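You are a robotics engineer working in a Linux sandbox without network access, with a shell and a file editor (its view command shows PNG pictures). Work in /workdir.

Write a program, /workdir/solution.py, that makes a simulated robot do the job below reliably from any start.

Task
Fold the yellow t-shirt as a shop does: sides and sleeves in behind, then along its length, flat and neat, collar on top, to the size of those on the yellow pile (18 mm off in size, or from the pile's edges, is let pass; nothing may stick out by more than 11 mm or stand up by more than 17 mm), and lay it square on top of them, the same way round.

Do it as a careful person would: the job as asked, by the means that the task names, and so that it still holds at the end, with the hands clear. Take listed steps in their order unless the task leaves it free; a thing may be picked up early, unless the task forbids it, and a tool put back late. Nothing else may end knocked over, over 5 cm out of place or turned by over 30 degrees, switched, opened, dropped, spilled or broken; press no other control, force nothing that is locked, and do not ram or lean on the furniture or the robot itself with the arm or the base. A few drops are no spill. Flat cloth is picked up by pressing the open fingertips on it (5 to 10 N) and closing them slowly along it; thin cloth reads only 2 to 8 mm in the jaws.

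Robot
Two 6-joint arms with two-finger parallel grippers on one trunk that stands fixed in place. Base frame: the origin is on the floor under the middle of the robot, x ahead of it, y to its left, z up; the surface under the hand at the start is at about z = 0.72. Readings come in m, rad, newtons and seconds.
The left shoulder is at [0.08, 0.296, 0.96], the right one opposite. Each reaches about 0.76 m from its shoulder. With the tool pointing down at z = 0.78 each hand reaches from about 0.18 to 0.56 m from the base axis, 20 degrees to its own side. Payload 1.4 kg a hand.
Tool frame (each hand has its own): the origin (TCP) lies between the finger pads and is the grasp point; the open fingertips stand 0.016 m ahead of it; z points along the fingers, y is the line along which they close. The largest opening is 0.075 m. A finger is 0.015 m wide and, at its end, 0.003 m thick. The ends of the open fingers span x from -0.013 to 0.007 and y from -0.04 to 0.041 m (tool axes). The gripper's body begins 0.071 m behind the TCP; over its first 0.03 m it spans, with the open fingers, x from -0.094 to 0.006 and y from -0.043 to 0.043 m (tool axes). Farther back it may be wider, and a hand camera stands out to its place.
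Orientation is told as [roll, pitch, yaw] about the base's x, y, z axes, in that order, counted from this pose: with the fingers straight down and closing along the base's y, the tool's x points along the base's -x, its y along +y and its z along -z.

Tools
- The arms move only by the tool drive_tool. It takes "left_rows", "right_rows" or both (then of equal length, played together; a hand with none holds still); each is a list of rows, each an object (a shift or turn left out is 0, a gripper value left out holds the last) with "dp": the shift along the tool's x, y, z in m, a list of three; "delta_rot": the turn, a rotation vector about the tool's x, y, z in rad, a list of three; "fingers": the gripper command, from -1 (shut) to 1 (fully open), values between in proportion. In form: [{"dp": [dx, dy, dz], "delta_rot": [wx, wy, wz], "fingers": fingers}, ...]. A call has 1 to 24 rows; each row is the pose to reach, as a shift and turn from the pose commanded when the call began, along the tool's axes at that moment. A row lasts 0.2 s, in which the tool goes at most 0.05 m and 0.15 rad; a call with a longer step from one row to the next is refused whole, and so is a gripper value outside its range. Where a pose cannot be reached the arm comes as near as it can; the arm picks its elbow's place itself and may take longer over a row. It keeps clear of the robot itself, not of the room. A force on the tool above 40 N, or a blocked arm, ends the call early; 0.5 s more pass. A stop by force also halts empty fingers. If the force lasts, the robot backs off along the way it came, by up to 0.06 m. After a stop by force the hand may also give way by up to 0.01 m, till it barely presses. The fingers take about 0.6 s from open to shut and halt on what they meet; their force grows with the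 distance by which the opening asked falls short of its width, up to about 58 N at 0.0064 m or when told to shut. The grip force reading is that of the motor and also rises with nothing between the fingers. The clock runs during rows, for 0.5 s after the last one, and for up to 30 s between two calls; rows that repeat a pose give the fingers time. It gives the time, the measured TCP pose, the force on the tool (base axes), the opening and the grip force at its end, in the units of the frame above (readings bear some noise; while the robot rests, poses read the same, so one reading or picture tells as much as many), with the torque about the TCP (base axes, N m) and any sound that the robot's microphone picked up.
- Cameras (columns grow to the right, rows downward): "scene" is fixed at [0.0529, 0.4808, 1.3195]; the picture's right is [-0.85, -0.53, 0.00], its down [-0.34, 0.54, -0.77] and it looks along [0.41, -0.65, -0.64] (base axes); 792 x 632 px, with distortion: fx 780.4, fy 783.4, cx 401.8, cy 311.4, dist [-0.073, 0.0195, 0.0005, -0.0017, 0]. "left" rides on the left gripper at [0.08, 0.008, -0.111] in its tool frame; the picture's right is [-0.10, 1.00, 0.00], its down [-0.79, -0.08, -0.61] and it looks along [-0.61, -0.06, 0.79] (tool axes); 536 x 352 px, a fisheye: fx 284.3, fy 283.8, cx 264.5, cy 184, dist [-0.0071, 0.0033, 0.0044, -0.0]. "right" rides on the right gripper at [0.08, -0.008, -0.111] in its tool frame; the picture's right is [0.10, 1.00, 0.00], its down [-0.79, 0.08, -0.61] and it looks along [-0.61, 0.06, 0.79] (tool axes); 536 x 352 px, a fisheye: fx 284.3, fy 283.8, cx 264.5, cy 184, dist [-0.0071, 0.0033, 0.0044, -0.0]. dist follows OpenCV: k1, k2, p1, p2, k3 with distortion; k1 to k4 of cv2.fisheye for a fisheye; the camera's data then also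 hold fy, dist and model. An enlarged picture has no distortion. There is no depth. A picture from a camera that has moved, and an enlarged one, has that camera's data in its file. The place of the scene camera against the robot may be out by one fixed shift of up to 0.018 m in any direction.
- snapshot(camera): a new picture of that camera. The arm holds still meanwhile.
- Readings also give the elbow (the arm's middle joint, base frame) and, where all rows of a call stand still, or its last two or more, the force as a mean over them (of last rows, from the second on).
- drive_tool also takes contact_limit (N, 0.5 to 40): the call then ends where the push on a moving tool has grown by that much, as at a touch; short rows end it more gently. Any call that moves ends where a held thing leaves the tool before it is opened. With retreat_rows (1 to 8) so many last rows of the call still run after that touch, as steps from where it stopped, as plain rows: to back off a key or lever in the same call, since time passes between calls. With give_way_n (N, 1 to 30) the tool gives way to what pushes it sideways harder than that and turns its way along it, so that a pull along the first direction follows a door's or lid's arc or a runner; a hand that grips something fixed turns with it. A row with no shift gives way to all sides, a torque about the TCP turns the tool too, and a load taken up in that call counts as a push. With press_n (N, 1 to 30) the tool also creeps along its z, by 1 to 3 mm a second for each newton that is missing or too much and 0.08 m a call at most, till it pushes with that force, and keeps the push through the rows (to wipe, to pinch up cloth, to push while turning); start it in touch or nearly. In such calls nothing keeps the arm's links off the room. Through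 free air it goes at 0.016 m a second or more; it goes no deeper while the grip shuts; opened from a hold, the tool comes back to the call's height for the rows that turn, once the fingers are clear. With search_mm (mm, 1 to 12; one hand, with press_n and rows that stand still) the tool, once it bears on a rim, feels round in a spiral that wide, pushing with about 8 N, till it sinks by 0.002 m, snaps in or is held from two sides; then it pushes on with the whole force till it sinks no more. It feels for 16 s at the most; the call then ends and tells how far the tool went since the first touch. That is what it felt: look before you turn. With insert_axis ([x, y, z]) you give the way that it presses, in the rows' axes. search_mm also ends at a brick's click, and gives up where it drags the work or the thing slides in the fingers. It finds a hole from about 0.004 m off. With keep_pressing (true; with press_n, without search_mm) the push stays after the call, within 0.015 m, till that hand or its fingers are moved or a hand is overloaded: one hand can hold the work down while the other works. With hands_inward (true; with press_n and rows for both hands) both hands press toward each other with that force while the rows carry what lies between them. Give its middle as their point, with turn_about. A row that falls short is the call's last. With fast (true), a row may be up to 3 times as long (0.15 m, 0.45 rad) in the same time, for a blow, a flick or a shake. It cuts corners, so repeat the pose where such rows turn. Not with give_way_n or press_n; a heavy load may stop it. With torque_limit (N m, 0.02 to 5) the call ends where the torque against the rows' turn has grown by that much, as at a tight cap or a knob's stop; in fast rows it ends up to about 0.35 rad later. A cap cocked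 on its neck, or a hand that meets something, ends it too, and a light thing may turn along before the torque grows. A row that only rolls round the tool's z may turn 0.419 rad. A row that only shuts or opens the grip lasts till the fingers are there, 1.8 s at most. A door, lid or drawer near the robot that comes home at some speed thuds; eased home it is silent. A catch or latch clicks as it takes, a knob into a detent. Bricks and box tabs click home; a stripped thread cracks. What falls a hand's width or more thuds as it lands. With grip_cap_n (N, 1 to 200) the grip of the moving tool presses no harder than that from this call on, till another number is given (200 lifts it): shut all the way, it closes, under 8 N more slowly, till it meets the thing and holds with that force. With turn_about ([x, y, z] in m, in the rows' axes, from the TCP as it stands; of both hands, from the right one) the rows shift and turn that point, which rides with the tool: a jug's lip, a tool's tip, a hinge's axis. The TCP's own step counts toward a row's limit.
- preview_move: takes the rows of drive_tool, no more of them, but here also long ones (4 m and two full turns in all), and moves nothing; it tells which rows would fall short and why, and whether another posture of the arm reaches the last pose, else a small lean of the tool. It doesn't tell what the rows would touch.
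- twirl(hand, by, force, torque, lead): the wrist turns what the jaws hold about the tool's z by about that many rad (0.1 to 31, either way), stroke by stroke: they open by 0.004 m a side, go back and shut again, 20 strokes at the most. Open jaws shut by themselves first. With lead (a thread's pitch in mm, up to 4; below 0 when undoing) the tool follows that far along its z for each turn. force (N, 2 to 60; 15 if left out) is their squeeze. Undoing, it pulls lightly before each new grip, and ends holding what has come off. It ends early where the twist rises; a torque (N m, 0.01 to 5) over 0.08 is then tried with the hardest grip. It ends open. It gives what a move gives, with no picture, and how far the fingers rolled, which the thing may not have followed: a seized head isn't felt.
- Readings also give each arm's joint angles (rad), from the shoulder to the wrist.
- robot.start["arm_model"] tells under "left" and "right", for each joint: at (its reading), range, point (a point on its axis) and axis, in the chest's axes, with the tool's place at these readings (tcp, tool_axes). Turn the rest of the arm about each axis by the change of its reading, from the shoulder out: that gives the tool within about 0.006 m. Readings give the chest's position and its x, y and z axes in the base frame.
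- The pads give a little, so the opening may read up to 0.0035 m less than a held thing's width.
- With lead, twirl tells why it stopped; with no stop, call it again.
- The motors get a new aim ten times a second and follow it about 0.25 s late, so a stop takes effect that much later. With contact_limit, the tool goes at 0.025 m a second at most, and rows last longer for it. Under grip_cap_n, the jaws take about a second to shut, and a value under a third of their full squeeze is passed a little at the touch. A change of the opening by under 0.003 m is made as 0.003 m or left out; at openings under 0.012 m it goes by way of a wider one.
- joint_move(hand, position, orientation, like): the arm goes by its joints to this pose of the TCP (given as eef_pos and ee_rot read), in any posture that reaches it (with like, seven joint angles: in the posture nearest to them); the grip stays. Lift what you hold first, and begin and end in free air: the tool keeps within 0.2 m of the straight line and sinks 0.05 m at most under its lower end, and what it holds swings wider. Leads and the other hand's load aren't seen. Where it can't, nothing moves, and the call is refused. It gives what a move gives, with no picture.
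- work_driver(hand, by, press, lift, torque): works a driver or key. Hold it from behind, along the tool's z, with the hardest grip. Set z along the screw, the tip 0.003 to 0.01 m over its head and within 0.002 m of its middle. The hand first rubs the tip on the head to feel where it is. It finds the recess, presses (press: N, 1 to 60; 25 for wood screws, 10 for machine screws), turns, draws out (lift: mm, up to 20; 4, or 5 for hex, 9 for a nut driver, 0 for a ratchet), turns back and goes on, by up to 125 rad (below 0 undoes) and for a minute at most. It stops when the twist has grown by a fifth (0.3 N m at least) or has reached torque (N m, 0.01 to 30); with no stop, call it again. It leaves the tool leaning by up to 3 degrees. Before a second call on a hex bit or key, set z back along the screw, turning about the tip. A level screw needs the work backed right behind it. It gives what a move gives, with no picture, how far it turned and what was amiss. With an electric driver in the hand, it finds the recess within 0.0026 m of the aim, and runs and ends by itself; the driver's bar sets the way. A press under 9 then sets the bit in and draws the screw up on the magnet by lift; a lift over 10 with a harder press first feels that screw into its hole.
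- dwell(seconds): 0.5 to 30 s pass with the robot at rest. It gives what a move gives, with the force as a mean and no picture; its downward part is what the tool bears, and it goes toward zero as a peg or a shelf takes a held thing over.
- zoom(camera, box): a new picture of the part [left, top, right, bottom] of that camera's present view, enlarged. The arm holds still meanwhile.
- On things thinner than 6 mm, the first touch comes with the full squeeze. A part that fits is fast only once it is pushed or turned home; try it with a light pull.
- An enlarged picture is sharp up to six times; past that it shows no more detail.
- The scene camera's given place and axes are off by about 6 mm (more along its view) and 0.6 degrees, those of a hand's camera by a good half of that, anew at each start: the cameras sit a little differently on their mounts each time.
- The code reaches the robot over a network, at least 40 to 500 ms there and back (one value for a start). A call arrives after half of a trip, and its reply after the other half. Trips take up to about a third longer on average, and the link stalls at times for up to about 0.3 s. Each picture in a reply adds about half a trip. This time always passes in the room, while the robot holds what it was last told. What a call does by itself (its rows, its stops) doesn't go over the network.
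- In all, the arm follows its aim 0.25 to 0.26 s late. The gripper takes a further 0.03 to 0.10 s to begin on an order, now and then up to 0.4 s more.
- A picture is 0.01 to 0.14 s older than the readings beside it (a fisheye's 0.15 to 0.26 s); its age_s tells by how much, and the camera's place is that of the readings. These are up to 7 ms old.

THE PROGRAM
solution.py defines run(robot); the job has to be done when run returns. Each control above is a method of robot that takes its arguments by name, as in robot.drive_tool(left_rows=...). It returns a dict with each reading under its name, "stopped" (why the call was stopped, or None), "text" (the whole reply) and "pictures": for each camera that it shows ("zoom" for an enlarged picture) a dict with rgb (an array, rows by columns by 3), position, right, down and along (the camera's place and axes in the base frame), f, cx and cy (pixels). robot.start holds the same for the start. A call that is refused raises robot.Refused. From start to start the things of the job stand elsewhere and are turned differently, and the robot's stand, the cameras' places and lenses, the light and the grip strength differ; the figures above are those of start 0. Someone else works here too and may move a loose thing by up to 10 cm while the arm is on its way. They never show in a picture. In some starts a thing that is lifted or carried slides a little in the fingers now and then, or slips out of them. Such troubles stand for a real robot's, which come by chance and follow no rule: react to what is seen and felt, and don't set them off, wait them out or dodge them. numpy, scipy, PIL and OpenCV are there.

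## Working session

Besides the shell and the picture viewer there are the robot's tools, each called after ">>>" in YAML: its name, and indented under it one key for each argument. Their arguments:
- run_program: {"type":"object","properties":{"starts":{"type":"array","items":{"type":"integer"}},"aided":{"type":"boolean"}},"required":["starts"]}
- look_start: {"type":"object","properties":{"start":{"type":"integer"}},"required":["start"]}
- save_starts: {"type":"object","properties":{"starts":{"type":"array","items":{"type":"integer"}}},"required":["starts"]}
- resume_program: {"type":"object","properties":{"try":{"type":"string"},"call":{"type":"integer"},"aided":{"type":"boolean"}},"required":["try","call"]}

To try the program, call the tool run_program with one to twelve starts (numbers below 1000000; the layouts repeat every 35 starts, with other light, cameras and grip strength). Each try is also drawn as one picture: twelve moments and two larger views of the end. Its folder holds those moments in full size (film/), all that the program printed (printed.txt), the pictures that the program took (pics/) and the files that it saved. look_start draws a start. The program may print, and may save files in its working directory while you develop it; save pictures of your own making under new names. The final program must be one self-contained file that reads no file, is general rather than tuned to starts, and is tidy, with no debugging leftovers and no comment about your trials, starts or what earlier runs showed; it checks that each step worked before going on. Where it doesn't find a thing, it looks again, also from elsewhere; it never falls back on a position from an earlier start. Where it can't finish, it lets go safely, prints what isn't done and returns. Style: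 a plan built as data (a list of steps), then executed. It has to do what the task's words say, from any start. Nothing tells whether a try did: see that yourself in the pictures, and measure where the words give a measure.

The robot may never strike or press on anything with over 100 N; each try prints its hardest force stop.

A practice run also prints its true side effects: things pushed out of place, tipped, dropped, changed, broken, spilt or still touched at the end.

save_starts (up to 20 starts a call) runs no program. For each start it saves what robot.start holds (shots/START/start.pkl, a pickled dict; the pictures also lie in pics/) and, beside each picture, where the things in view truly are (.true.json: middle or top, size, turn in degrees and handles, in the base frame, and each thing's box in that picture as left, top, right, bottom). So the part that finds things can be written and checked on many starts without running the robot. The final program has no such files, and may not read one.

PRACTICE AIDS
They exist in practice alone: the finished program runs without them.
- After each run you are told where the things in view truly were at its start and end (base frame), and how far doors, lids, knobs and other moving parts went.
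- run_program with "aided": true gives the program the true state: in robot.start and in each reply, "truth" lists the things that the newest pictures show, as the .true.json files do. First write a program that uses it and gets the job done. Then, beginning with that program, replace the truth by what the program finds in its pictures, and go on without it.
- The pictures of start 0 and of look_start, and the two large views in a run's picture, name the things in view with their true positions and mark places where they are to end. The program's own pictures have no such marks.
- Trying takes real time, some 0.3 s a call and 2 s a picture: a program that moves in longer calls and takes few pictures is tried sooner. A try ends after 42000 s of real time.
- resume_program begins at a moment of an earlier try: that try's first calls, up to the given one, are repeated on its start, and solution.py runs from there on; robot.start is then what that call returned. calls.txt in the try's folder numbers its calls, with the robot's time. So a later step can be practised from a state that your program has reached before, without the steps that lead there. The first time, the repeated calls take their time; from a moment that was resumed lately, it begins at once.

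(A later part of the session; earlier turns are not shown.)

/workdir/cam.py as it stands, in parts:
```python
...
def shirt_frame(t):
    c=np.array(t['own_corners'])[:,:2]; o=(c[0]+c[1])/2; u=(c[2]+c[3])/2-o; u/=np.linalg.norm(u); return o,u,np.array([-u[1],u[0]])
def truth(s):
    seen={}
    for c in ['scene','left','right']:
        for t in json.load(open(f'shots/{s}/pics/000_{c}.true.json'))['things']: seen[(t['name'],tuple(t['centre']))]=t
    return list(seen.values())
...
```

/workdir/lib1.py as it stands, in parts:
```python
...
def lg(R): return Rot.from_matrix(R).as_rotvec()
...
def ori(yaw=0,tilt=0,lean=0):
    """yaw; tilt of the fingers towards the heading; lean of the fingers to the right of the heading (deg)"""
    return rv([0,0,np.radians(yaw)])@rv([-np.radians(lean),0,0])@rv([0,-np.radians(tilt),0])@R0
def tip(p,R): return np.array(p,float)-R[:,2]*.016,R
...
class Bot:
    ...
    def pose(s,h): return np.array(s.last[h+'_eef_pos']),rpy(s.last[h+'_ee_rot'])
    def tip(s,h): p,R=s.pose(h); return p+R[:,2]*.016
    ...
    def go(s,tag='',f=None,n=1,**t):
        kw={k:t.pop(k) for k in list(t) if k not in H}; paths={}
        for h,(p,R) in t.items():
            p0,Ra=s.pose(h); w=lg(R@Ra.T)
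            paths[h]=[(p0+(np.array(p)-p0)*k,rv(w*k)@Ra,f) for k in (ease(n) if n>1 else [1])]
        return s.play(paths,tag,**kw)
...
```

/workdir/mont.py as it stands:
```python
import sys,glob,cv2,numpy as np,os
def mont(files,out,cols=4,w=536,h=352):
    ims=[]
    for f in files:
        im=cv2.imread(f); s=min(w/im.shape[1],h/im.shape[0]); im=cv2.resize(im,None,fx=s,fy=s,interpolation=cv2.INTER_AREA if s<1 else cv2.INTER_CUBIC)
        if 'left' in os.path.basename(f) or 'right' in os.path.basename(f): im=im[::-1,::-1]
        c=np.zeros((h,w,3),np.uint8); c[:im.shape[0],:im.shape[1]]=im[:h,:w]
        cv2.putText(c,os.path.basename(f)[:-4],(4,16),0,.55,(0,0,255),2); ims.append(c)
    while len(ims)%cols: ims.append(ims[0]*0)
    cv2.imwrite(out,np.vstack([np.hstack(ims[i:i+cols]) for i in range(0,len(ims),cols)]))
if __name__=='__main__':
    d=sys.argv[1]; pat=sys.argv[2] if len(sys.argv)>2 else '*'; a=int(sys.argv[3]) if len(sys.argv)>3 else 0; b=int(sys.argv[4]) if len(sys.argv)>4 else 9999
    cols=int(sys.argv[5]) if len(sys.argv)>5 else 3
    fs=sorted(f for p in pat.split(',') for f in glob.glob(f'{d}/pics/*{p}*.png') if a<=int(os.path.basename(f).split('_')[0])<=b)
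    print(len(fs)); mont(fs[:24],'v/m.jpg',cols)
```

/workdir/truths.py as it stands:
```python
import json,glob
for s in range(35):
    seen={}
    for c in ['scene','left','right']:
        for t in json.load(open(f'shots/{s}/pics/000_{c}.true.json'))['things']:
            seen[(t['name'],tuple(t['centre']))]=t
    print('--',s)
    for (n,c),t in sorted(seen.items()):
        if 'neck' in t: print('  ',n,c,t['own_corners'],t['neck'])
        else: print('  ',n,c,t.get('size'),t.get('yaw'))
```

View /workdir/start0/pics/000_scene.png

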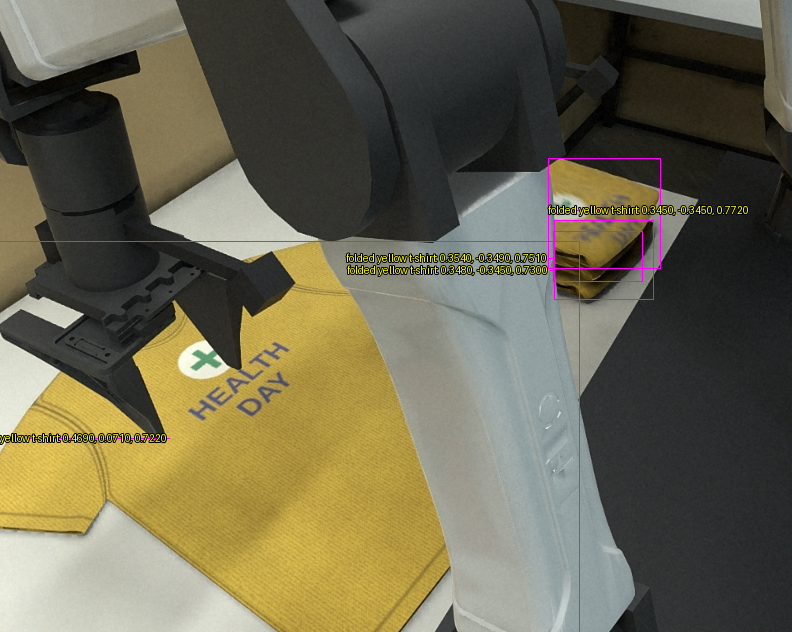

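```bash
cd /workdir; ls runs/006_start5 runs/006_start5/film runs/006_start5/pics | head -80; cat runs/006_start5/calls.txt; cat e3.py; python3 truths.py | head -30
```

```text
runs/006_start5:
calls.txt
film
film.png
log.pkl
pics
printed.txt
solution.py

runs/006_start5/film:
00_0s.png
01_4s.png
02_17s.png
03_17s.png
04_20s.png
05_24s.png
06_28s.png
07_31s.png
08_37s.png
09_37s.png
10_37s.png
11_38s.png

runs/006_start5/pics:
000_left.json
000_left.png
000_right.json
000_right.png
000_scene.json
000_scene.png
003_left.json
003_left.png
004_right.json
004_right.png
005_scene.json
005_scene.png
010_left.json
010_left.png
011_right.json
011_right.png
013_scene.json
013_scene.png
014_right.json
014_right.png
016_scene.json
016_scene.png
017_left.json
017_left.png
018_right.json
018_right.png
020_scene.json
020_scene.png
021_left.json
021_left.png
022_right.json
022_right.png
024_scene.json
024_scene.png
025_left.json
025_left.png
026_right.json
026_right.png
031_scene.json
031_scene.png
032_left.json
032_left.png
033_right.json
033_right.png
1 1.8 s drive_tool
2 3.5 s drive_tool
3 3.6 s snapshot
4 3.8 s snapshot
5 4.0 s snapshot
6 5.0 s drive_tool
7 6.8 s drive_tool
8 17.1 s drive_tool
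9 17.2 s snapshot
10 17.4 s snapshot
11 20.0 s drive_tool
12 20.1 s snapshot
13 20.3 s snapshot
14 24.3 s drive_tool
15 24.4 s snapshot
16 24.6 s snapshot
17 24.9 s snapshot
18 28.0 s drive_tool
19 28.1 s snapshot
20 28.4 s snapshot
21 28.6 s snapshot
22 31.3 s drive_tool
23 31.5 s snapshot
24 31.7 s snapshot
25 31.9 s snapshot
26 33.3 s drive_tool
27 34.3 s drive_tool
28 37.2 s drive_tool
29 37.3 s snapshot
30 37.6 s snapshot
31 37.8 s snapshot
def plan(start,t,cy,ua,ub,op):
    ch={h:Chain(start['arm_model'][h]) for h in H}
    o,u,v=shirt_frame(t); psi=np.degrees(np.arctan2(u[1],u[0]))
    a=o+u*ua+v*.1075; bb=o+u*ub+v*.1075; m=(a+bb)/2; sp=ub-ua
    for tl in range(0,45,3):
        R=ori(psi,tl); q,p1,R1=ch['left'].ik(np.r_[bb,.75],R)
        if np.linalg.norm(lgf(R@R1.T))<.01: break
    hd=72; n=np.array([np.sin(np.radians(hd)),-np.cos(np.radians(hd))]); c0=np.array([.31,cy]); ridge=op/2-.003; Ht=.397-ridge
    def W(s,h,lean): return [*(c0+n*s),.722+h,hd,lean,sp,8,0]
    lift=spline([[*m,.725,psi,0,sp,tl,0],[m[0]-.01,m[1]-.03,.82,psi+8,5,sp,tl,0],[(m[0]+c0[0])/2,(m[1]+cy)/2-.03,.98,(psi+hd)/2,22,sp,tl/2+8,8],W(0,Ht+.04,40)],20)
    d=.03
    lay1=spline([W(0,Ht+.04,40),W(.03,Ht-.01,38),W(.182+d,Ht-.182,25)],12)
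    e=.182+.01-(.215-ridge)
    lay2=spline([W(.182+d,Ht-.182,25),W(.12,.13,28),W(e+.02,.045,38),W(e,.012,40)],12)
    return ch,a,bb,psi,tl,[barpath(ch,c) for c in (lift,lay1,lay2)],n
def run(robot):
    b=Bot(robot); t=[x for x in robot.start['truth'] if 'neck' in x][0]
    key=round(t['centre'][0],3)
    cy,ua,ub,op={.42:(.03,.045,.445,.075),.417:(0.0,.05,.445,.05),.48:(.03,.025,.43,.06)}[key]
    ch,a,bb,psi,tl,P,n=plan(robot.start,t,cy,ua,ub,op)
    RL,RR=ori(psi,tl),ori(psi,0)
    b.go('a',left=tip([bb[0]-.05,bb[1]+.03,.85],RL),right=tip([a[0]+.03,a[1]-.08,.85],RR),f=fing(op))
    b.go('b',left=tip([*bb,.745],RL),right=tip([*a,.745],RR),n=5)
    b.snap('left','right','scene')
    b.go('c',left=tip([*bb,.732],RL),right=tip([*a,.732],RR))
    b.still(H,[fing(op)]*6,'press',press_n=5)
    b.still(H,np.linspace(fing(op)-.15,-1,8),'close',press_n=5)
    b.snap('left','right')
    b.play({h:p[:9] for h,p in P[0].items()},'lift'); b.snap('scene','right')
    b.play({h:p[9:] for h,p in P[0].items()},'lift'); b.snap('scene','left','right')
    b.play(P[1],'lay1'); b.snap('scene','left','right')
    b.play(P[2],'lay2'); b.snap('scene','left','right')
    b.still(H,[fing(.025)]*2,'open')
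    b.go('back',**{h:(b.pose(h)[0]+np.r_[-n*.04,.05],b.pose(h)[1]) for h in H},n=3)
    b.go('up',left=([.3,.15,.98],ori()),right=([.3,-.12,.98],ori()),f=1)
    b.snap('scene','left','right')
    b.save()
-- 0
   folded yellow t-shirt (0.345, -0.345, 0.772) [0.215, 0.244, 0.021] -93.0
   folded yellow t-shirt (0.348, -0.345, 0.73) [0.215, 0.244, 0.021] -95.0
   folded yellow t-shirt (0.354, -0.349, 0.751) [0.215, 0.244, 0.021] -92.0
   red tape gun (0.364, 0.514, 0.749) [0.307, 0.125, 0.058] 10.0
   yellow t-shirt (0.469, 0.071, 0.722) [[0.224, 0.273, 0.722], [0.196, -0.09, 0.723], [0.574, -0.212, 0.723], [0.617, 0.335, 0.723]] [0.692, 0.054, 0.722]
-- 1
   folded yellow t-shirt (0.438, -0.461, 0.772) [0.215, 0.244, 0.021] -95.0
   folded yellow t-shirt (0.442, -0.462, 0.73) [0.215, 0.244, 0.021] -96.0
   folded yellow t-shirt (0.447, -0.466, 0.751) [0.215, 0.244, 0.021] -94.0
   red tape gun (0.364, 0.414, 0.749) [0.307, 0.125, 0.058] 10.0
   yellow t-shirt (0.46, 0.001, 0.722) [[0.222, 0.21, 0.722], [0.182, -0.152, 0.723], [0.556, -0.286, 0.722], [0.616, 0.26, 0.722]] [0.683, -0.023, 0.722]
-- 2
   folded yellow t-shirt (0.418, -0.409, 0.772) [0.215, 0.244, 0.021] -95.0
   folded yellow t-shirt (0.421, -0.411, 0.73) [0.215, 0.244, 0.021] -97.0
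   folded yellow t-shirt (0.427, -0.414, 0.751) [0.215, 0.244, 0.021] -94.0
   yellow t-shirt (0.48, 0.045, 0.722) [[0.203, 0.2, 0.722], [0.24, -0.163, 0.723], [0.634, -0.215, 0.723], [0.578, 0.331, 0.723]] [0.703, 0.068, 0.722]
-- 3
   folded yellow t-shirt (0.475, -0.548, 0.772) [0.215, 0.244, 0.021] -88.0
   folded yellow t-shirt (0.479, -0.544, 0.73) [0.215, 0.244, 0.021] -90.0
   folded yellow t-shirt (0.488, -0.547, 0.751) [0.215, 0.244, 0.021] -87.0
   red tape gun (0.414, 0.364, 0.749) [0.307, 0.125, 0.058] 10.0
   yellow t-shirt (0.506, -0.073, 0.722) [[0.275, 0.144, 0.722], [0.223, -0.217, 0.723], [0.593, -0.363, 0.723], [0.67, 0.18, 0.723]] [0.728, -0.105, 0.722]
-- 4
   folded yellow t-shirt (0.31, -0.403, 0.772) [0.215, 0.244, 0.021] -90.0
   folded yellow t-shirt (0.313, -0.4, 0.73) [0.215, 0.244, 0.021] -92.0
   folded yellow t-shirt (0.321, -0.404, 0.751) [0.215, 0.244, 0.021] -89.0
   red tape gun (0.364, 0.464, 0.749) [0.307, 0.125, 0.058] 10.0
   yellow t-shirt (0.434, 0.064, 0.722) [[0.173, 0.245, 0.722], [0.175, -0.12, 0.723], [0.562, -0.21, 0.723], [0.559, 0.339, 0.723]] [0.658, 0.065, 0.722]
-- 5
```

View /workdir/runs/006_start5/film.png

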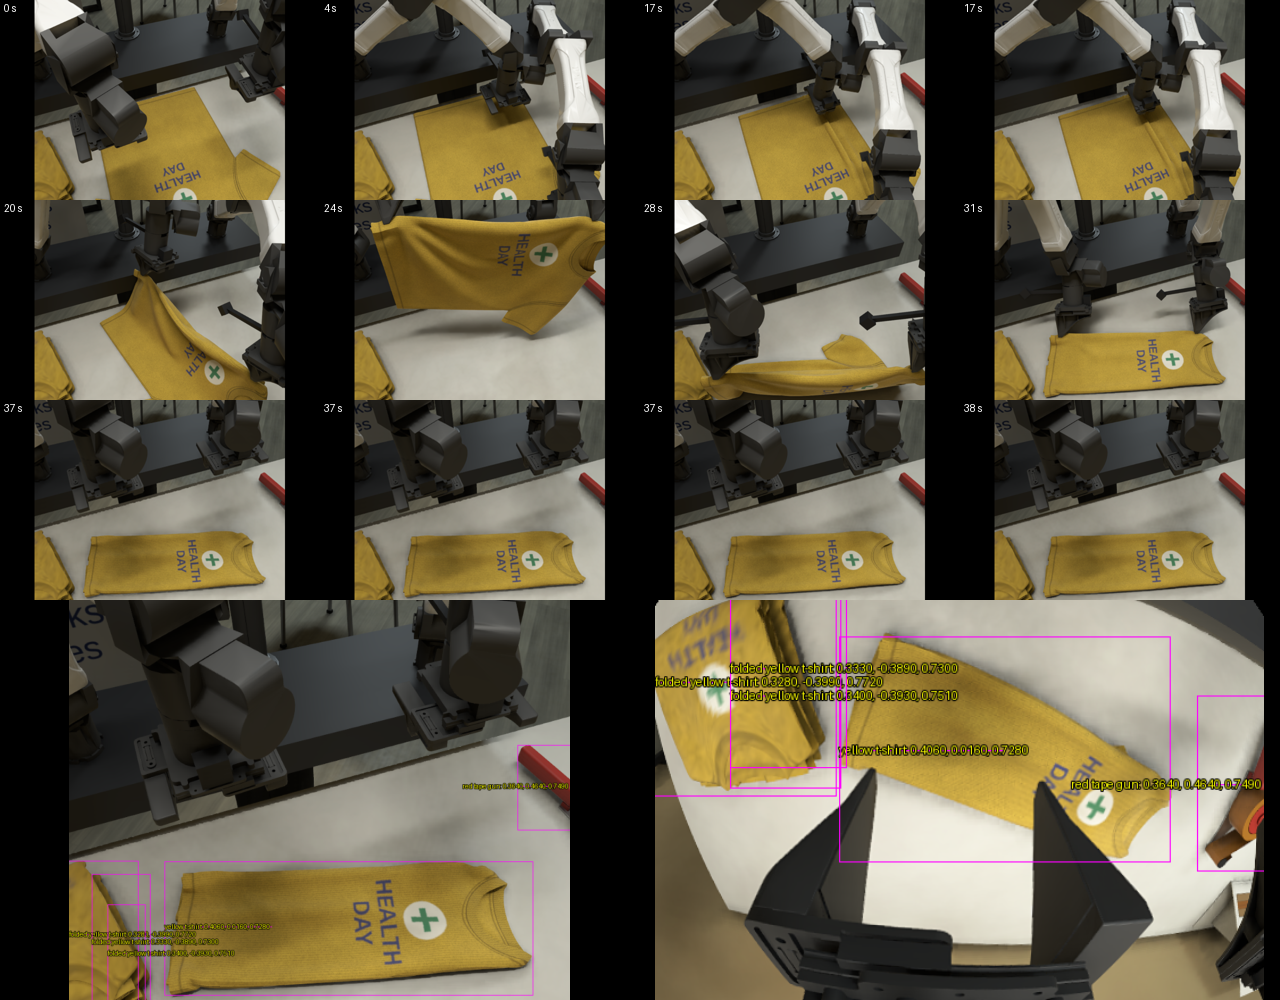

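```bash
cd /workdir; cat runs/006_start5/printed.txt; python3 - <<'E'
import json,numpy as np
from cam import *
for s in range(35):
    T=truth(s); t=[x for x in T if 'neck' in x][0]; o,u,v=shirt_frame(t)
    P=[x for x in T if x['name'].startswith('folded')]; p=max(P,key=lambda x:x['centre'][2]) if P else None
    g=[x for x in T if 'gun' in x['name']]
    print(s,'hem',o.round(3),'psi',round(np.degrees(np.arctan2(u[1],u[0])),1),'A',(o+u*.045+v*.118).round(3),'B',(o+u*.44+v*.118).round(3),'pile',p and p['centre'],p and p['yaw']+90,g and g[0]['centre'][:2])
E
```

```text
worst rot {'left': np.float64(0.021913448963631208), 'right': np.float64(13.553128012866942)}
worst rot {'left': np.float64(0.007848281399109567), 'right': np.float64(11.649920775713644)}
worst rot {'left': np.float64(0.010416097669888803), 'right': np.float64(0.009776812103395061)}
a t=1.8 real=5 
     left tip [0.5559 0.1273 0.8501] err [-1.1 -1.3  0.1] rerr [-0.1 -0.   0.2] F [-3.1, 1.4, 0.8] open 0.075 0.1
     right tip [0.2369 0.0256 0.852 ] err [-0.1  1.3  2. ] rerr [0.  0.2 0.1] F [-3.3, -4.3, -0.4] open 0.075 0.1
b t=3.5 real=14 
     left tip [0.6087 0.0998 0.7434] err [ 1.6  1.2 -1.6] rerr [-0.1 -0.3  0.1] F [-9.7, 3.2, 1.1] open 0.075 0.0
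     right tip [0.2073 0.1031 0.7439] err [ 0.4 -1.2 -1.1] rerr [0.  0.3 0.1] F [-0.4, -3.3, 1.5] open 0.075 0.1
c t=5.0 real=30 
     left tip [0.6082 0.0979 0.7353] err [ 1.2 -0.7  3.3] rerr [ 0.   0.1 -0.1] F [-9.2, 4.2, 2.2] open 0.075 0.0
     right tip [0.2072 0.1028 0.7399] err [ 0.2 -1.4  7.9] rerr [-0.4  0.  -0.3] F [-0.5, -1.0, 0.0] open 0.075 0.1
    >> right hand out of reach, approached as far as the arm can: row 1 (row 1: the arm would meet the robot's body; short by 0.008 m and 0.0 rad)
press t=6.8 real=57 
     left tip [0.6133 0.0973 0.7304] err [ 5.  -0.5 -4.9] rerr [-0.2 -0.3  0. ] F [-11.1, 3.5, 5.7] open 0.0749 0.1
     right tip [0.2035 0.0993 0.7275] err [ -3.4  -3.3 -12.4] rerr [-0.8  1.  -0.1] F [-0.4, -1.2, 0.9] open 0.075 0.1
close t=17.1 real=271 
     left tip [0.6165 0.095  0.727 ] err [ 3.1 -2.3 -3.5] rerr [-0.  -0.5 -0.2] F [-4.6, 0.8, 6.1] open 0.0027 18.7
     right tip [0.1924 0.0963 0.7221] err [-10.2  -2.9  -5.4] rerr [-0.2  3.1 -0.4] F [0.0, -1.8, 6.7] open 0.0027 56.9
lift t=20.0 real=331 
     left tip [0.5732 0.1143 0.8811] err [-0.5  1.8 -7.9] rerr [ 0.6  1.2 -0.2] F [7.7, -2.9, 0.9] open 0.0027 18.2
     right tip [ 0.1956 -0.0038  0.8816] err [ 1.9  3.3 -7.6] rerr [ 1.6 -4.4  0.3] F [2.2, 3.7, 0.8] open 0.0027 57.2
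lift t=24.3 real=410 
     left tip [0.3696 0.2195 1.1239] err [-2.2 -0.7 -0.6] rerr [ 0.1 -0.  -0.2] F [2.2, 0.4, 1.0] open 0.0026 18.1
     right tip [ 0.2484 -0.1562  1.1226] err [ 0.3  3.9 -1.8] rerr [0.3 0.3 0.1] F [-0.2, 0.6, -1.3] open 0.0027 57.2
lay1 t=28.0 real=480 
     left tip [0.577  0.1553 0.9049] err [3.5 0.6 2.3] rerr [-0.5 -0.3  0.2] F [-4.5, 1.0, -1.4] open 0.0026 17.7
     right tip [ 0.4514 -0.2283  0.9072] err [ 1.4 -2.5  4.6] rerr [-0.4 -0.8  0. ] F [-2.9, 0.6, -0.9] open 0.0026 57.2
lay2 t=31.3 real=541 
     left tip [0.3894 0.2145 0.7481] err [ 6.8 -2.3 14.3] rerr [0.5 0.7 0. ] F [0.0, -0.4, 2.2] open 0.0026 17.4
     right tip [ 0.2687 -0.1688  0.7571] err [ 9.9 -5.2 23.4] rerr [0.6 1.8 0.2] F [1.4, -1.7, 1.6] open 0.0027 57.1
    >> right hand out of reach, approached as far as the arm can: row 10 (row 10: the arm would meet the robot's body; short by 0.009 m and 0.0 rad)
open t=33.3 real=576 
     left tip [0.3886 0.2143 0.747 ] err [-0.8 -0.2 -1.1] rerr [-0.1  0.   0. ] F [1.2, -1.1, 1.1] open 0.0246 0.0
     right tip [ 0.269  -0.1699  0.7566] err [ 0.3 -1.1 -0.5] rerr [ 0.1 -0.2 -0.1] F [1.0, 0.9, -0.6] open 0.0248 0.0
back t=34.3 real=590 
     left tip [0.3589 0.2235 0.7855] err [  8.3  -3.2 -11.5] rerr [0.2 0.3 0.1] F [0.9, -0.8, -2.2] open 0.0246 0.0
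     right tip [ 0.2477 -0.1637  0.7844] err [ 16.7  -6.1 -22.3] rerr [-0.4  0.   0.1] F [-0.4, -0.9, -1.5] open 0.0248 0.0
    >> right hand out of reach, approached as far as the arm can: row 2 (row 2: the arm would meet the robot's body; short by 0.013 m and 0.0 rad)
up t=37.2 real=595 
     left tip [0.2998 0.1515 0.963 ] err [-0.2  1.5 -1. ] rerr [-0.1 -0.1  0.3] F [-0.5, 0.2, -1.0] open 0.0747 0.0
     right tip [ 0.299  -0.1207  0.964 ] err [-1.1 -0.6  0. ] rerr [-0.3 -0.2  0.4] F [-2.3, -2.3, -1.7] open 0.0746 0.0
0 hem [0.21  0.092] psi -4.4 A [0.264 0.206] B [0.658 0.175] pile [0.345, -0.345, 0.772] -3.0 [0.364, 0.514]
1 hem [0.202 0.029] psi -6.2 A [0.26  0.141] B [0.652 0.098] pile [0.438, -0.461, 0.772] -5.0 [0.364, 0.414]
2 hem [0.222 0.019] psi 5.9 A [0.254 0.14 ] B [0.647 0.181] pile [0.418, -0.409, 0.772] -5.0 []
3 hem [ 0.249 -0.037] psi -8.2 A [0.31  0.074] B [0.701 0.018] pile [0.475, -0.548, 0.772] 2.0 [0.414, 0.364]
4 hem [0.174 0.062] psi 0.3 A [0.218 0.181] B [0.613 0.183] pile [0.31, -0.403, 0.772] 0.0 [0.364, 0.464]
5 hem [ 0.16  -0.003] psi -0.8 A [0.207 0.115] B [0.602 0.109] pile [0.328, -0.399, 0.772] 14.0 [0.364, 0.464]
6 hem [0.178 0.101] psi 0.3 A [0.222 0.22 ] B [0.617 0.222] pile [0.469, -0.378, 0.772] 5.0 []
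7 hem [0.261 0.134] psi -3.4 A [0.313 0.249] B [0.707 0.226] pile [0.405, -0.291, 0.772] -6.0 [0.414, 0.564]
8 hem [0.279 0.096] psi -0.6 A [0.325 0.213] B [0.72  0.209] pile [0.352, -0.369, 0.772] 3.0 [0.414, 0.514]
9 hem [0.245 0.082] psi 3.0 A [0.284 0.202] B [0.678 0.223] pile None None [0.414, 0.514]
10 hem [ 0.238 -0.016] psi 2.7 A [0.277 0.104] B [0.672 0.122] pile [0.416, -0.48, 0.772] -1.0 [0.364, 0.414]
11 hem [0.21  0.062] psi -8.6 A [0.273 0.172] B [0.663 0.113] pile [0.359, -0.447, 0.772] -1.0 [0.364, 0.464]
12 hem [ 0.22  -0.041] psi 3.1 A [0.259 0.079] B [0.653 0.101] pile [0.442, -0.472, 0.772] 9.0 []
13 hem [ 0.212 -0.056] psi -3.2 A [0.264 0.059] B [0.658 0.037] pile [0.343, -0.514, 0.772] 14.0 [0.364, 0.364]
14 hem [0.207 0.054] psi 2.4 A [0.247 0.174] B [0.641 0.191] pile [0.336, -0.34, 0.772] -2.0 [0.364, 0.514]
15 hem [ 0.214 -0.062] psi -1.8 A [0.262 0.055] B [0.657 0.043] pile [0.333, -0.498, 0.772] -2.0 [0.364, 0.364]
16 hem [0.198 0.096] psi -0.1 A [0.244 0.213] B [0.639 0.212] pile [0.355, -0.312, 0.772] 16.0 [0.364, 0.564]
17 hem [0.19  0.047] psi 4.1 A [0.226 0.168] B [0.62  0.196] pile [0.325, -0.448, 0.772] -4.0 [0.364, 0.464]
18 hem [0.209 0.062] psi -2.0 A [0.258 0.178] B [0.652 0.164] pile [0.326, -0.405, 0.772] -4.0 [0.364, 0.464]
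19 hem [ 0.158 -0.01 ] psi 2.1 A [0.198 0.11 ] B [0.593 0.124] pile [0.347, -0.449, 0.772] 14.0 [0.364, 0.414]
20 hem [0.21  0.003] psi 9.4 A [0.235 0.127] B [0.624 0.191] pile [0.366, -0.451, 0.772] 2.0 [0.364, 0.464]
21 hem [0.209 0.111] psi -3.4 A [0.261 0.226] B [0.655 0.203] pile [0.433, -0.379, 0.772] 3.0 [0.364, 0.514]
22 hem [0.224 0.04 ] psi -4.2 A [0.278 0.154] B [0.672 0.125] pile [0.315, -0.384, 0.772] -10.0 [0.364, 0.464]
23 hem [0.22  0.042] psi 1.0 A [0.264 0.161] B [0.658 0.168] pile [0.354, -0.401, 0.772] 11.0 [0.364, 0.464]
24 hem [0.184 0.077] psi 3.0 A [0.223 0.197] B [0.617 0.218] pile [0.357, -0.349, 0.772] -14.0 [0.364, 0.514]
25 hem [ 0.196 -0.003] psi 6.2 A [0.229 0.119] B [0.621 0.162] pile [0.365, -0.403, 0.772] 8.0 []
26 hem [0.222 0.149] psi 0.8 A [0.265 0.267] B [0.66  0.273] pile [0.483, -0.343, 0.772] 4.0 [0.414, 0.564]
27 hem [0.216 0.036] psi -2.4 A [0.265 0.151] B [0.66  0.135] pile [0.383, -0.418, 0.772] -3.0 [0.364, 0.464]
28 hem [0.229 0.072] psi -7.1 A [0.288 0.183] B [0.68  0.134] pile [0.314, -0.41, 0.772] -6.0 [0.364, 0.464]
29 hem [0.169 0.067] psi 3.4 A [0.207 0.187] B [0.601 0.211] pile None None [0.364, 0.514]
30 hem [ 0.216 -0.025] psi -3.7 A [0.268 0.09 ] B [0.662 0.064] pile [0.396, -0.445, 0.772] -16.0 []
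31 hem [0.263 0.068] psi 6.1 A [0.296 0.191] B [0.689 0.232] pile [0.37, -0.311, 0.772] -5.0 [0.414, 0.514]
32 hem [0.192 0.01 ] psi 6.2 A [0.224 0.133] B [0.617 0.176] pile [0.321, -0.368, 0.772] -7.0 [0.364, 0.464]
33 hem [0.233 0.122] psi -5.1 A [0.289 0.235] B [0.682 0.2  ] pile [0.353, -0.329, 0.772] 3.0 [0.414, 0.514]
34 hem [0.18  0.088] psi 2.2 A [0.221 0.207] B [0.615 0.222] pile [0.316, -0.333, 0.772] -6.0 [0.364, 0.514]
```

```bash
cd /workdir; cat > p1.py <<'E'
import re
def prev(b,h,path):
    p0,Rc=b.pose(h); rows=[{'dp':list(map(float,Rc.T@(p-p0))),'delta_rot':list(map(float,lg(Rc.T@R)))} for p,R in path]
    try: return b.r.preview_move(**{h+'_rows':rows})['text']
    except b.r.Refused as e: return 'REF '+str(e)
def run(robot):
    b=Bot(robot); out=open('prev.txt','w')
    b.go('a',left=([.3,.35,.98],ori()),right=([.35,-.3,.95],ori(-60)))
    xs=np.arange(.36,.145,-.01)
    for y in (-.28,-.33,-.40,-.5):
        for yaw in (-106,-90,-74):
            for lean in (-15,0,15,30):
                t=prev(b,'right',[tip([x,y,.80],ori(yaw,0,-lean)) for x in xs]); print('P',y,yaw,lean,'|',t.replace('\n',' '),file=out)
    b.go('a',right=([.35,-.2,.92],ori(60)),left=([.35,.25,.92],ori(60)))
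    xs=np.arange(.42,.205,-.01)
    for h,ys in (('right',(-.3,-.2,-.1,0)),('left',(.12,.2,.3,.4))):
        for y in ys:
            for yaw in (50,76,88):
                for lean in (0,25,40):
                    t=prev(b,h,[tip([x,y,.735],ori(yaw,0,lean)) for x in xs]); print(h,y,yaw,lean,'|',t.replace('\n',' '),file=out)
    out.close()
E
cat lib1.py p1.py > solution.py; grep -h "close\|press" runs/008_start{5,40,75}/printed.txt; cat runs/008_start5/printed.txt | head -40
```

```text
press t=6.3 real=46 
close t=12.3 real=249 stopped in row 4 (left hand): the arm was blocked (forearm on the other arm); the commanded pose is now the measured one
press t=35.0 real=399 
close t=38.2 real=407 
press t=7.2 real=53 
close t=11.4 real=206 stopped in row 7 (left hand): the arm was blocked (forearm on the other arm); the commanded pose is now the measured one
press t=36.6 real=634 
close t=39.4 real=640 
press t=6.1 real=50 
close t=8.9 real=157 
press t=26.7 real=478 
close t=28.5 real=482 
{'op': 0.06, 'e': -0.035, 'op3': 0.075, 'F': 5, 'lean': 10}
worst rot {'left': np.float64(0.5965215528592711), 'right': np.float64(5.801820825854449)}
worst rot {'left': np.float64(0.008186896126441818), 'right': np.float64(4.020412075741528)}
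worst rot {'left': np.float64(0.011476409378546396), 'right': np.float64(0.005333995626719888)}
a t=1.8 real=5 
     left tip [0.5523 0.1372 0.8493] err [ 0.1 -2.  -0.7] rerr [-0.1 -0.2 -0. ] F [-6.4, 2.6, -0.2] open 0.06 0.1
     right tip [0.2374 0.0351 0.8516] err [0.1 0.3 1.6] rerr [-0.  -0.3  0.2] F [-3.8, -4.2, -0.1] open 0.06 0.1
b t=3.6 real=9 
     left tip [0.602  0.1201 0.7562] err [-0.2 10.8 11.2] rerr [-0.1 -0.2  0.8] F [-9.1, 7.2, 2.0] open 0.06 0.0
     right tip [0.2126 0.1112 0.7438] err [ 5.5 -3.7 -1.3] rerr [-0.   0.3 -1.2] F [1.4, -8.6, 0.4] open 0.06 0.1
    >> left hand out of reach, approached as far as the arm can: row 5 (row 5: the arm would meet the other arm; short by 0.01 m and 0.0 rad)
c t=4.4 real=13 
     left tip [0.6017 0.1215 0.7502] err [-0.4 12.2 18.3] rerr [0.1 0.2 1. ] F [-7.6, 9.3, 1.2] open 0.06 0.0
     right tip [0.2136 0.1157 0.7349] err [6.4 0.7 2.9] rerr [ 0.4 -0.2 -1. ] F [2.4, -14.9, 2.4] open 0.06 0.1
    >> left hand out of reach, approached as far as the arm can: row 1 (row 1: the arm would meet the other arm; short by 0.022 m and 0.017 rad)
press t=6.3 real=46 
     left tip [0.6067 0.1187 0.7426] err [ 4.9 -2.8 -7.7] rerr [-0.2 -0.4 -0.1] F [-8.6, 7.0, 1.8] open 0.06 0.1
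     right tip [0.2107 0.1118 0.7225] err [ -2.7  -3.8 -12.5] rerr [-0.5  0.9 -0.1] F [6.9, -12.0, 3.0] open 0.06 0.0
close t=12.3 real=249 stopped in row 4 (left hand): the arm was blocked (forearm on the other arm); the commanded pose is now the measured one
     left tip [0.6175 0.1241 0.7403] err [10.5  5.4 -2.6] rerr [-0.3 -1.2  0.6] F [-5.4, 3.9, 1.0] open 0.02 0.0
     right tip [0.1886 0.1048 0.7233] err [-20.   -6.9   0. ] rerr [-0.7  7.6 -1.6] F [0.3, -6.2, 0.9] open 0.0202 0.2
lift t=13.8 real=289 
     left tip [0.6113 0.1223 0.7358] err [ 213.  -119.6 -403.4] rerr [ 41.7  15.3 -67.3] F [5.9, 3.4, -0.3] open 0.02 0.0
     right tip [0.2022 0.1038 0.7235] err [ -90.   244.3 -414.8] rerr [ 23.6  43.4 -81.5] F [3.6, -5.6, -3.3] open 0.0202 0.1
    >> left hand out of reach, approached as far as the arm can: row 2 (row 2: the arm would meet the other arm; short by 0.012 m and 0.017 rad)
    >> right hand out of reach, approached as far as the arm can: row 2 (row 2: the arm would meet the other arm; short by 0.006 m and 0.052 rad)
lay1 t=19.7 real=342 
     left tip [0.5868 0.1857 0.9293] err [-0.4 -9.8 -2.8] rerr [-0.1 -0.4 -1.1] F [-4.0, 1.4, -1.0] open 0.02 0.1
     right tip [ 0.4919 -0.1749  0.9398] err [-0.3 12.3  7.5] rerr [ 0.9 -2.5  1.3] F [-3.1, -1.0, -0.6] open 0.0201 0.1
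lay2 t=23.5 real=355 
     left tip [0.367  0.2494 0.7401] err [-1.7 -0.8  3.1] rerr [0.1 0.3 0.4] F [-0.2, -1.4, 2.1] open 0.02 0.0
     right tip [ 0.2715 -0.1331  0.7385] err [-1.6 -0.1  1.6] rerr [0.4 0.5 0.5] F [0.8, -1.2, 1.7] open 0.0201 0.1
open t=25.8 real=370 
     left tip [0.3459 0.2553 0.7989] err [-1.7  1.2 -1.6] rerr [-0.4  0.2  0.1] F [0.9, 0.7, 0.3] open 0.04 0.0
     right tip [ 0.2513 -0.1288  0.7987] err [-0.8 -0.5 -0.3] rerr [-0.1 -0.  -0.2] F [1.1, -2.8, -0.1] open 0.0401 0.0
up t=28.5 real=376 
     left tip [0.2995 0.2502 0.9643] err [-0.6  0.2  0.3] rerr [-0.1 -0.4 -0. ] F [4.2, -0.5, 1.2] open 0.075 0.1
     right tip [ 0.3005 -0.0491  0.9636] err [ 0.4  1.  -0.4] rerr [-0.3 -0.2  0.1] F [-4.2, -3.5, -2.3] open 0.075 0.1
{'name': 'yellow t-shirt', 'centre': [0.396, 0.004, 0.723], 'corners': [[0.133, -0.165, 0.721], [0.518, -0.268, 0.722], [0.511, 0.273, 0.722], [0.139, 0.151, 0.722]], 'top_z': 0.741, 'own_corners': [[0.139, 0.151, 0.722], [0.133, -0.165, 0.721], [0.518, -0.268, 0.722], [0.511, 0.273, 0.722]], 'lies_open': 0.99, 'neck': [0.619, 0.005, 0.722]}
a t=32.0 real=389 
```

>>> run_program:
  starts: [5]
  aided: true

```text
start 5: the program ran to its end; ended at 23 s after 122 calls; force stops 0; side effects: none; picture: runs/009_start5/film.png
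truly, at the start (base frame, m): yellow t-shirt middle [0.42, -0.006, 0.722], its own corners (two of the hem, then the upper outer ends) [[0.163, 0.18, 0.722], [0.158, -0.185, 0.723], [0.543, -0.282, 0.723], [0.551, 0.266, 0.723]], the middle of its top edge [0.644, -0.01, 0.722], 100% lying open; folded yellow t-shirt middle [0.328, -0.399, 0.772], turned -76.0 degrees; folded yellow t-shirt middle [0.34, -0.393, 0.751], turned -75.0 degrees; folded yellow t-shirt middle [0.333, -0.389, 0.73], turned -78.0 degrees; red tape gun middle [0.364, 0.464, 0.749], turned 10.0 degrees
truly, at the end (base frame, m): yellow t-shirt middle [0.42, -0.006, 0.722], its own corners (two of the hem, then the upper outer ends) [[0.163, 0.18, 0.722], [0.158, -0.185, 0.723], [0.543, -0.282, 0.723], [0.551, 0.266, 0.723]], the middle of its top edge [0.644, -0.01, 0.722], 100% lying open; folded yellow t-shirt middle [0.328, -0.399, 0.772], turned -76.0 degrees; folded yellow t-shirt middle [0.34, -0.393, 0.751], turned -75.0 degrees; folded yellow t-shirt middle [0.333, -0.389, 0.73], turned -78.0 degrees; red tape gun middle [0.364, 0.464, 0.749], turned 10.0 degrees
truly, parts that move: brown carton right wall turns from 90 (shut) to 0 (open) degrees: 2 at the start, 2 to 2 on the way, 2 at the end; brown carton right bottom flap turns from 90 (shut) to 0 (open) degrees: -0 at the start, -0 to -0 on the way, -0 at the end; brown carton right top flap turns from 90 (shut) to 0 (open) degrees: -0 at the start, -0 to -0 on the way, -0 at the end
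a t=2.4 real=4 
     left tip [0.3007 0.3506 0.9628] err [ 0.7  0.6 -1.2] rerr [ 0.1 -0.1 -0.1] F [2.7, 0.7, 1.8] open 0.075 0.1
     right tip [ 0.351  -0.3     0.9343] err [1.  0.  0.3] rerr [0.  0.  0.2] F [0.4, -0.6, -0.6] open 0.075 0.1
a t=12.9 real=43 
     right tip [ 0.3492 -0.2007  0.9029] err [-0.8 -0.7 -1.1] rerr [-0.   0.2 -0.5] F [-2.9, -1.3, -0.5] open 0.075 0.1
     left tip [0.3488 0.2495 0.9056] err [-1.2 -0.4  1.6] rerr [-0.2  0.1 -0. ] F [-1.7, 0.0, 0.3] open 0.075 0.0
```

```bash
cd /workdir; head -c 1500 runs/009_start5/prev.txt; echo; python3 - <<'E'
import re,numpy as np
for l in open('runs/009_start5/prev.txt'):
    a,t=l.split('|'); x0=.36 if a[0]=='P' else .42
    m=re.findall(r'rows? (\d+)[^:;(]*: ([^;]*)',t)
    print(a, 'ok' if 'every row' in t else [(round(x0-.01*(int(i)-1),2),w[:45]) for i,w in m[:1]] or t[:150])
E
```

```text
P -0.28 -106 -15 | right hand would fall short: row 16, 17, 18, 19, 20, 21, 22 (row 16: the arm would meet the robot's body; short by 0.005 m and 0.0 rad; no clear posture reaches the last pose from here)
P -0.28 -106 0 | right hand would fall short: row 14, 15, 16, 17, 18, 19, 20, 21, 22 (row 14: the arm would meet the robot's body; short by 0.007 m and 0.0 rad; no clear posture reaches the last pose from here)
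P -0.28 -106 15 | right hand would fall short: row 11, 12, 13, 14, 15, 16, 17, 18, 19, 20, 21, 22 (row 11: the arm would meet the robot's body; short by 0.009 m and 0.0 rad; no clear posture reaches the last pose from here)
P -0.28 -106 30 | right hand would fall short: row 10, 11, 12, 13, 14, 15, 16, 17, 18, 19, 20, 21, 22 (row 10: the arm would meet the robot's body; short by 0.01 m and 0.0 rad; no clear posture reaches the last pose from here)
P -0.28 -90 -15 | right hand would fall short: row 17, 18, 19, 20, 21, 22 (row 17: the arm would meet the robot's body; short by 0.005 m and 0.0 rad; no clear posture reaches the last pose from here)
P -0.28 -90 0 | right hand would fall short: row 15, 16, 17, 18, 19, 20, 21, 22 (row 15: the arm would meet the robot's body; short by 0.004 m and 0.0 rad; no clear posture reaches the last pose from here)
P -0.28 -90 15 | right hand would fall short: row 13, 14, 15, 16, 17, 18, 19, 20, 21, 22 (row 13: the arm would meet the robot's body; short by 0.006 m and 0.0 rad; no clear posture reaches the last pose from here)
P -0.28 -90 
P -0.28 -106 -15  [(0.21, "the arm would meet the robot's body")]
P -0.28 -106 0  [(0.23, "the arm would meet the robot's body")]
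P -0.28 -106 15  [(0.26, "the arm would meet the robot's body")]
P -0.28 -106 30  [(0.27, "the arm would meet the robot's body")]
P -0.28 -90 -15  [(0.2, "the arm would meet the robot's body")]
P -0.28 -90 0  [(0.22, "the arm would meet the robot's body")]
P -0.28 -90 15  [(0.24, "the arm would meet the robot's body")]
P -0.28 -90 30  [(0.25, "the arm would meet the robot's body")]
P -0.28 -74 -15  [(0.2, "the arm would meet the robot's body")]
P -0.28 -74 0  [(0.21, "the arm would meet the robot's body")]
P -0.28 -74 15  [(0.24, "the arm would meet the robot's body")]
P -0.28 -74 30  [(0.25, "the arm would meet the robot's body")]
P -0.33 -106 -15  [(0.21, "the arm would meet the robot's body")]
P -0.33 -106 0  [(0.23, "the arm would meet the robot's body")]
P -0.33 -106 15  [(0.26, "the arm would meet the robot's body")]
P -0.33 -106 30  [(0.27, "the arm would meet the robot's body")]
P -0.33 -90 -15  [(0.2, "the arm would meet the robot's body")]
P -0.33 -90 0  [(0.22, "the arm would meet the robot's body")]
P -0.33 -90 15  [(0.24, "the arm would meet the robot's body")]
P -0.33 -90 30  [(0.26, "the arm would meet the robot's body")]
P -0.33 -74 -15  [(0.2, "the arm would meet the robot's body")]
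P -0.33 -74 0  [(0.21, "the arm would meet the robot's body")]
P -0.33 -74 15  [(0.24, "the arm would meet the robot's body")]
P -0.33 -74 30  [(0.25, "the arm would meet the robot's body")]
P -0.4 -106 -15  [(0.21, "the arm would meet the robot's body")]
P -0.4 -106 0  [(0.22, "the arm would meet the robot's body")]
P -0.4 -106 15  [(0.25, "the arm would meet the robot's body")]
P -0.4 -106 30  [(0.27, "the arm would meet the robot's body")]
P -0.4 -90 -15  [(0.2, "the arm would meet the robot's body")]
P -0.4 -90 0  [(0.22, "the arm would meet the robot's body")]
P -0.4 -90 15  [(0.24, "the arm would meet the robot's body")]
P -0.4 -90 30  [(0.26, "the arm would meet the robot's body")]
P -0.4 -74 -15  [(0.2, "the arm would meet the robot's body")]
P -0.4 -74 0  [(0.21, "the arm would meet the robot's body")]
P -0.4 -74 15  [(0.24, "the arm would meet the robot's body")]
P -0.4 -74 30  [(0.25, "the arm would meet the robot's body")]
P -0.5 -106 -15  ok
P -0.5 -106 0  ok
P -0.5 -106 15  ok
P -0.5 -106 30  ok
P -0.5 -90 -15  ok
P -0.5 -90 0  ok
P -0.5 -90 15  ok
P -0.5 -90 30  ok
P -0.5 -74 -15  ok
P -0.5 -74 0  ok
P -0.5 -74 15  ok
P -0.5 -74 30  ok
right -0.3 50 0  [(0.21, "the arm would meet the robot's body")]
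right -0.3 50 25  [(0.26, "the arm would meet the robot's body")]
right -0.3 50 40  [(0.29, "the arm would meet the robot's body")]
right -0.3 76 0  [(0.22, "the arm would meet the robot's body")]
right -0.3 76 25  [(0.23, "the arm would meet the robot's body")]
right -0.3 76 40  [(0.28, "the arm would meet the robot's body")]
right -0.3 88 0  [(0.22, "the arm would meet the robot's body")]
right -0.3 88 25  [(0.25, 'joint 3 at its end (1 is at the shoulder)')]
right -0.3 88 40  [(0.3, 'joint 3 at its end (1 is at the shoulder)')]
right -0.2 50 0  [(0.21, "the arm would meet the robot's body")]
right -0.2 50 25  [(0.26, "the arm would meet the robot's body")]
right -0.2 50 40  [(0.29, "the arm would meet the robot's body")]
right -0.2 76 0  [(0.22, "the arm would meet the robot's body")]
right -0.2 76 25  [(0.23, "the arm would meet the robot's body")]
right -0.2 76 40  [(0.28, "the arm would meet the robot's body")]
right -0.2 88 0  [(0.22, "the arm would meet the robot's body")]
right -0.2 88 25  [(0.24, "the arm would meet the robot's body")]
right -0.2 88 40  [(0.29, "the arm would meet the robot's body")]
right -0.1 50 0  [(0.21, "the arm would meet the robot's body")]
right -0.1 50 25  [(0.26, "the arm would meet the robot's body")]
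right -0.1 50 40  [(0.29, "the arm would meet the robot's body")]
right -0.1 76 0  [(0.22, "the arm would meet the robot's body")]
right -0.1 76 25  [(0.23, "the arm would meet the robot's body")]
right -0.1 76 40  [(0.28, "the arm would meet the robot's body")]
right -0.1 88 0  [(0.22, "the arm would meet the robot's body")]
right -0.1 88 25  [(0.24, "the arm would meet the robot's body")]
right -0.1 88 40  [(0.29, "the arm would meet the robot's body")]
right 0 50 0  [(0.21, "the arm would meet the robot's body")]
right 0 50 25  [(0.26, "the arm would meet the robot's body")]
right 0 50 40  [(0.29, "the arm would meet the robot's body")]
right 0 76 0  [(0.22, "the arm would meet the robot's body")]
right 0 76 25  [(0.23, "the arm would meet the robot's body")]
right 0 76 40  [(0.28, "the arm would meet the robot's body")]
right 0 88 0  [(0.22, "the arm would meet the robot's body")]
right 0 88 25  [(0.24, "the arm would meet the robot's body")]
right 0 88 40  [(0.29, "the arm would meet the robot's body")]
left 0.12 50 0  [(0.22, "the arm would meet the robot's body")]
left 0.12 50 25  [(0.28, "the arm would meet the robot's body")]
left 0.12 50 40  [(0.3, "the arm would meet the robot's body")]
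left 0.12 76 0  [(0.22, "the arm would meet the robot's body")]
left 0.12 76 25  [(0.25, "the arm would meet the robot's body")]
left 0.12 76 40  [(0.28, "the arm would meet the robot's body")]
left 0.12 88 0  [(0.28, 'joint 6 at its end (1 is at the shoulder)')]
left 0.12 88 25  [(0.33, 'joint 6 at its end (1 is at the shoulder)')]
left 0.12 88 40  [(0.34, 'joint 6 at its end (1 is at the shoulder)')]
left 0.2 50 0  [(0.23, "the arm would meet the robot's body")]
left 0.2 50 25  [(0.28, "the arm would meet the robot's body")]
left 0.2 50 40  [(0.3, "the arm would meet the robot's body")]
left 0.2 76 0  [(0.22, "the arm would meet the robot's body")]
left 0.2 76 25  [(0.26, "the arm would meet the robot's body")]
left 0.2 76 40  [(0.3, 'joint 3 at its end (1 is at the shoulder)')]
left 0.2 88 0  [(0.22, "the arm would meet the robot's body")]
left 0.2 88 25  [(0.25, 'joint 3 at its end (1 is at the shoulder)')]
left 0.2 88 40  [(0.3, 'joint 3 at its end (1 is at the shoulder)')]
left 0.3 50 0  [(0.23, "the arm would meet the robot's body")]
left 0.3 50 25  [(0.28, "the arm would meet the robot's body")]
left 0.3 50 40  [(0.3, "the arm would meet the robot's body")]
left 0.3 76 0  [(0.22, "the arm would meet the robot's body")]
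left 0.3 76 25  [(0.26, "the arm would meet the robot's body")]
left 0.3 76 40  [(0.28, "the arm would meet the robot's body")]
left 0.3 88 0  [(0.22, "the arm would meet the robot's body")]
left 0.3 88 25  [(0.25, 'joint 3 at its end (1 is at the shoulder)')]
left 0.3 88 40  [(0.3, 'joint 3 at its end (1 is at the shoulder)')]
left 0.4 50 0  [(0.23, "the arm would meet the robot's body")]
left 0.4 50 25  [(0.28, "the arm would meet the robot's body")]
left 0.4 50 40  [(0.3, "the arm would meet the robot's body")]
left 0.4 76 0  [(0.22, "the arm would meet the robot's body")]
left 0.4 76 25  [(0.26, "the arm would meet the robot's body")]
left 0.4 76 40  [(0.28, "the arm would meet the robot's body")]
left 0.4 88 0  [(0.22, "the arm would meet the robot's body")]
left 0.4 88 25  [(0.24, "the arm would meet the robot's body")]
left 0.4 88 40  [(0.29, "the arm would meet the robot's body")]
```

```bash
cd /workdir; python3 - <<'E'
from mont import mont
import glob
d='runs/006_start5/'
mont([d+'film/05_24s.png',d+'film/06_28s.png',d+'film/07_31s.png',d+'pics/016_scene.png',d+'pics/020_scene.png',d+'pics/024_scene.png',d+'pics/021_left.png',d+'pics/022_right.png',d+'pics/031_scene.png'],'v/m.jpg',3,640,480)
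E
```

```text
(no output)
```

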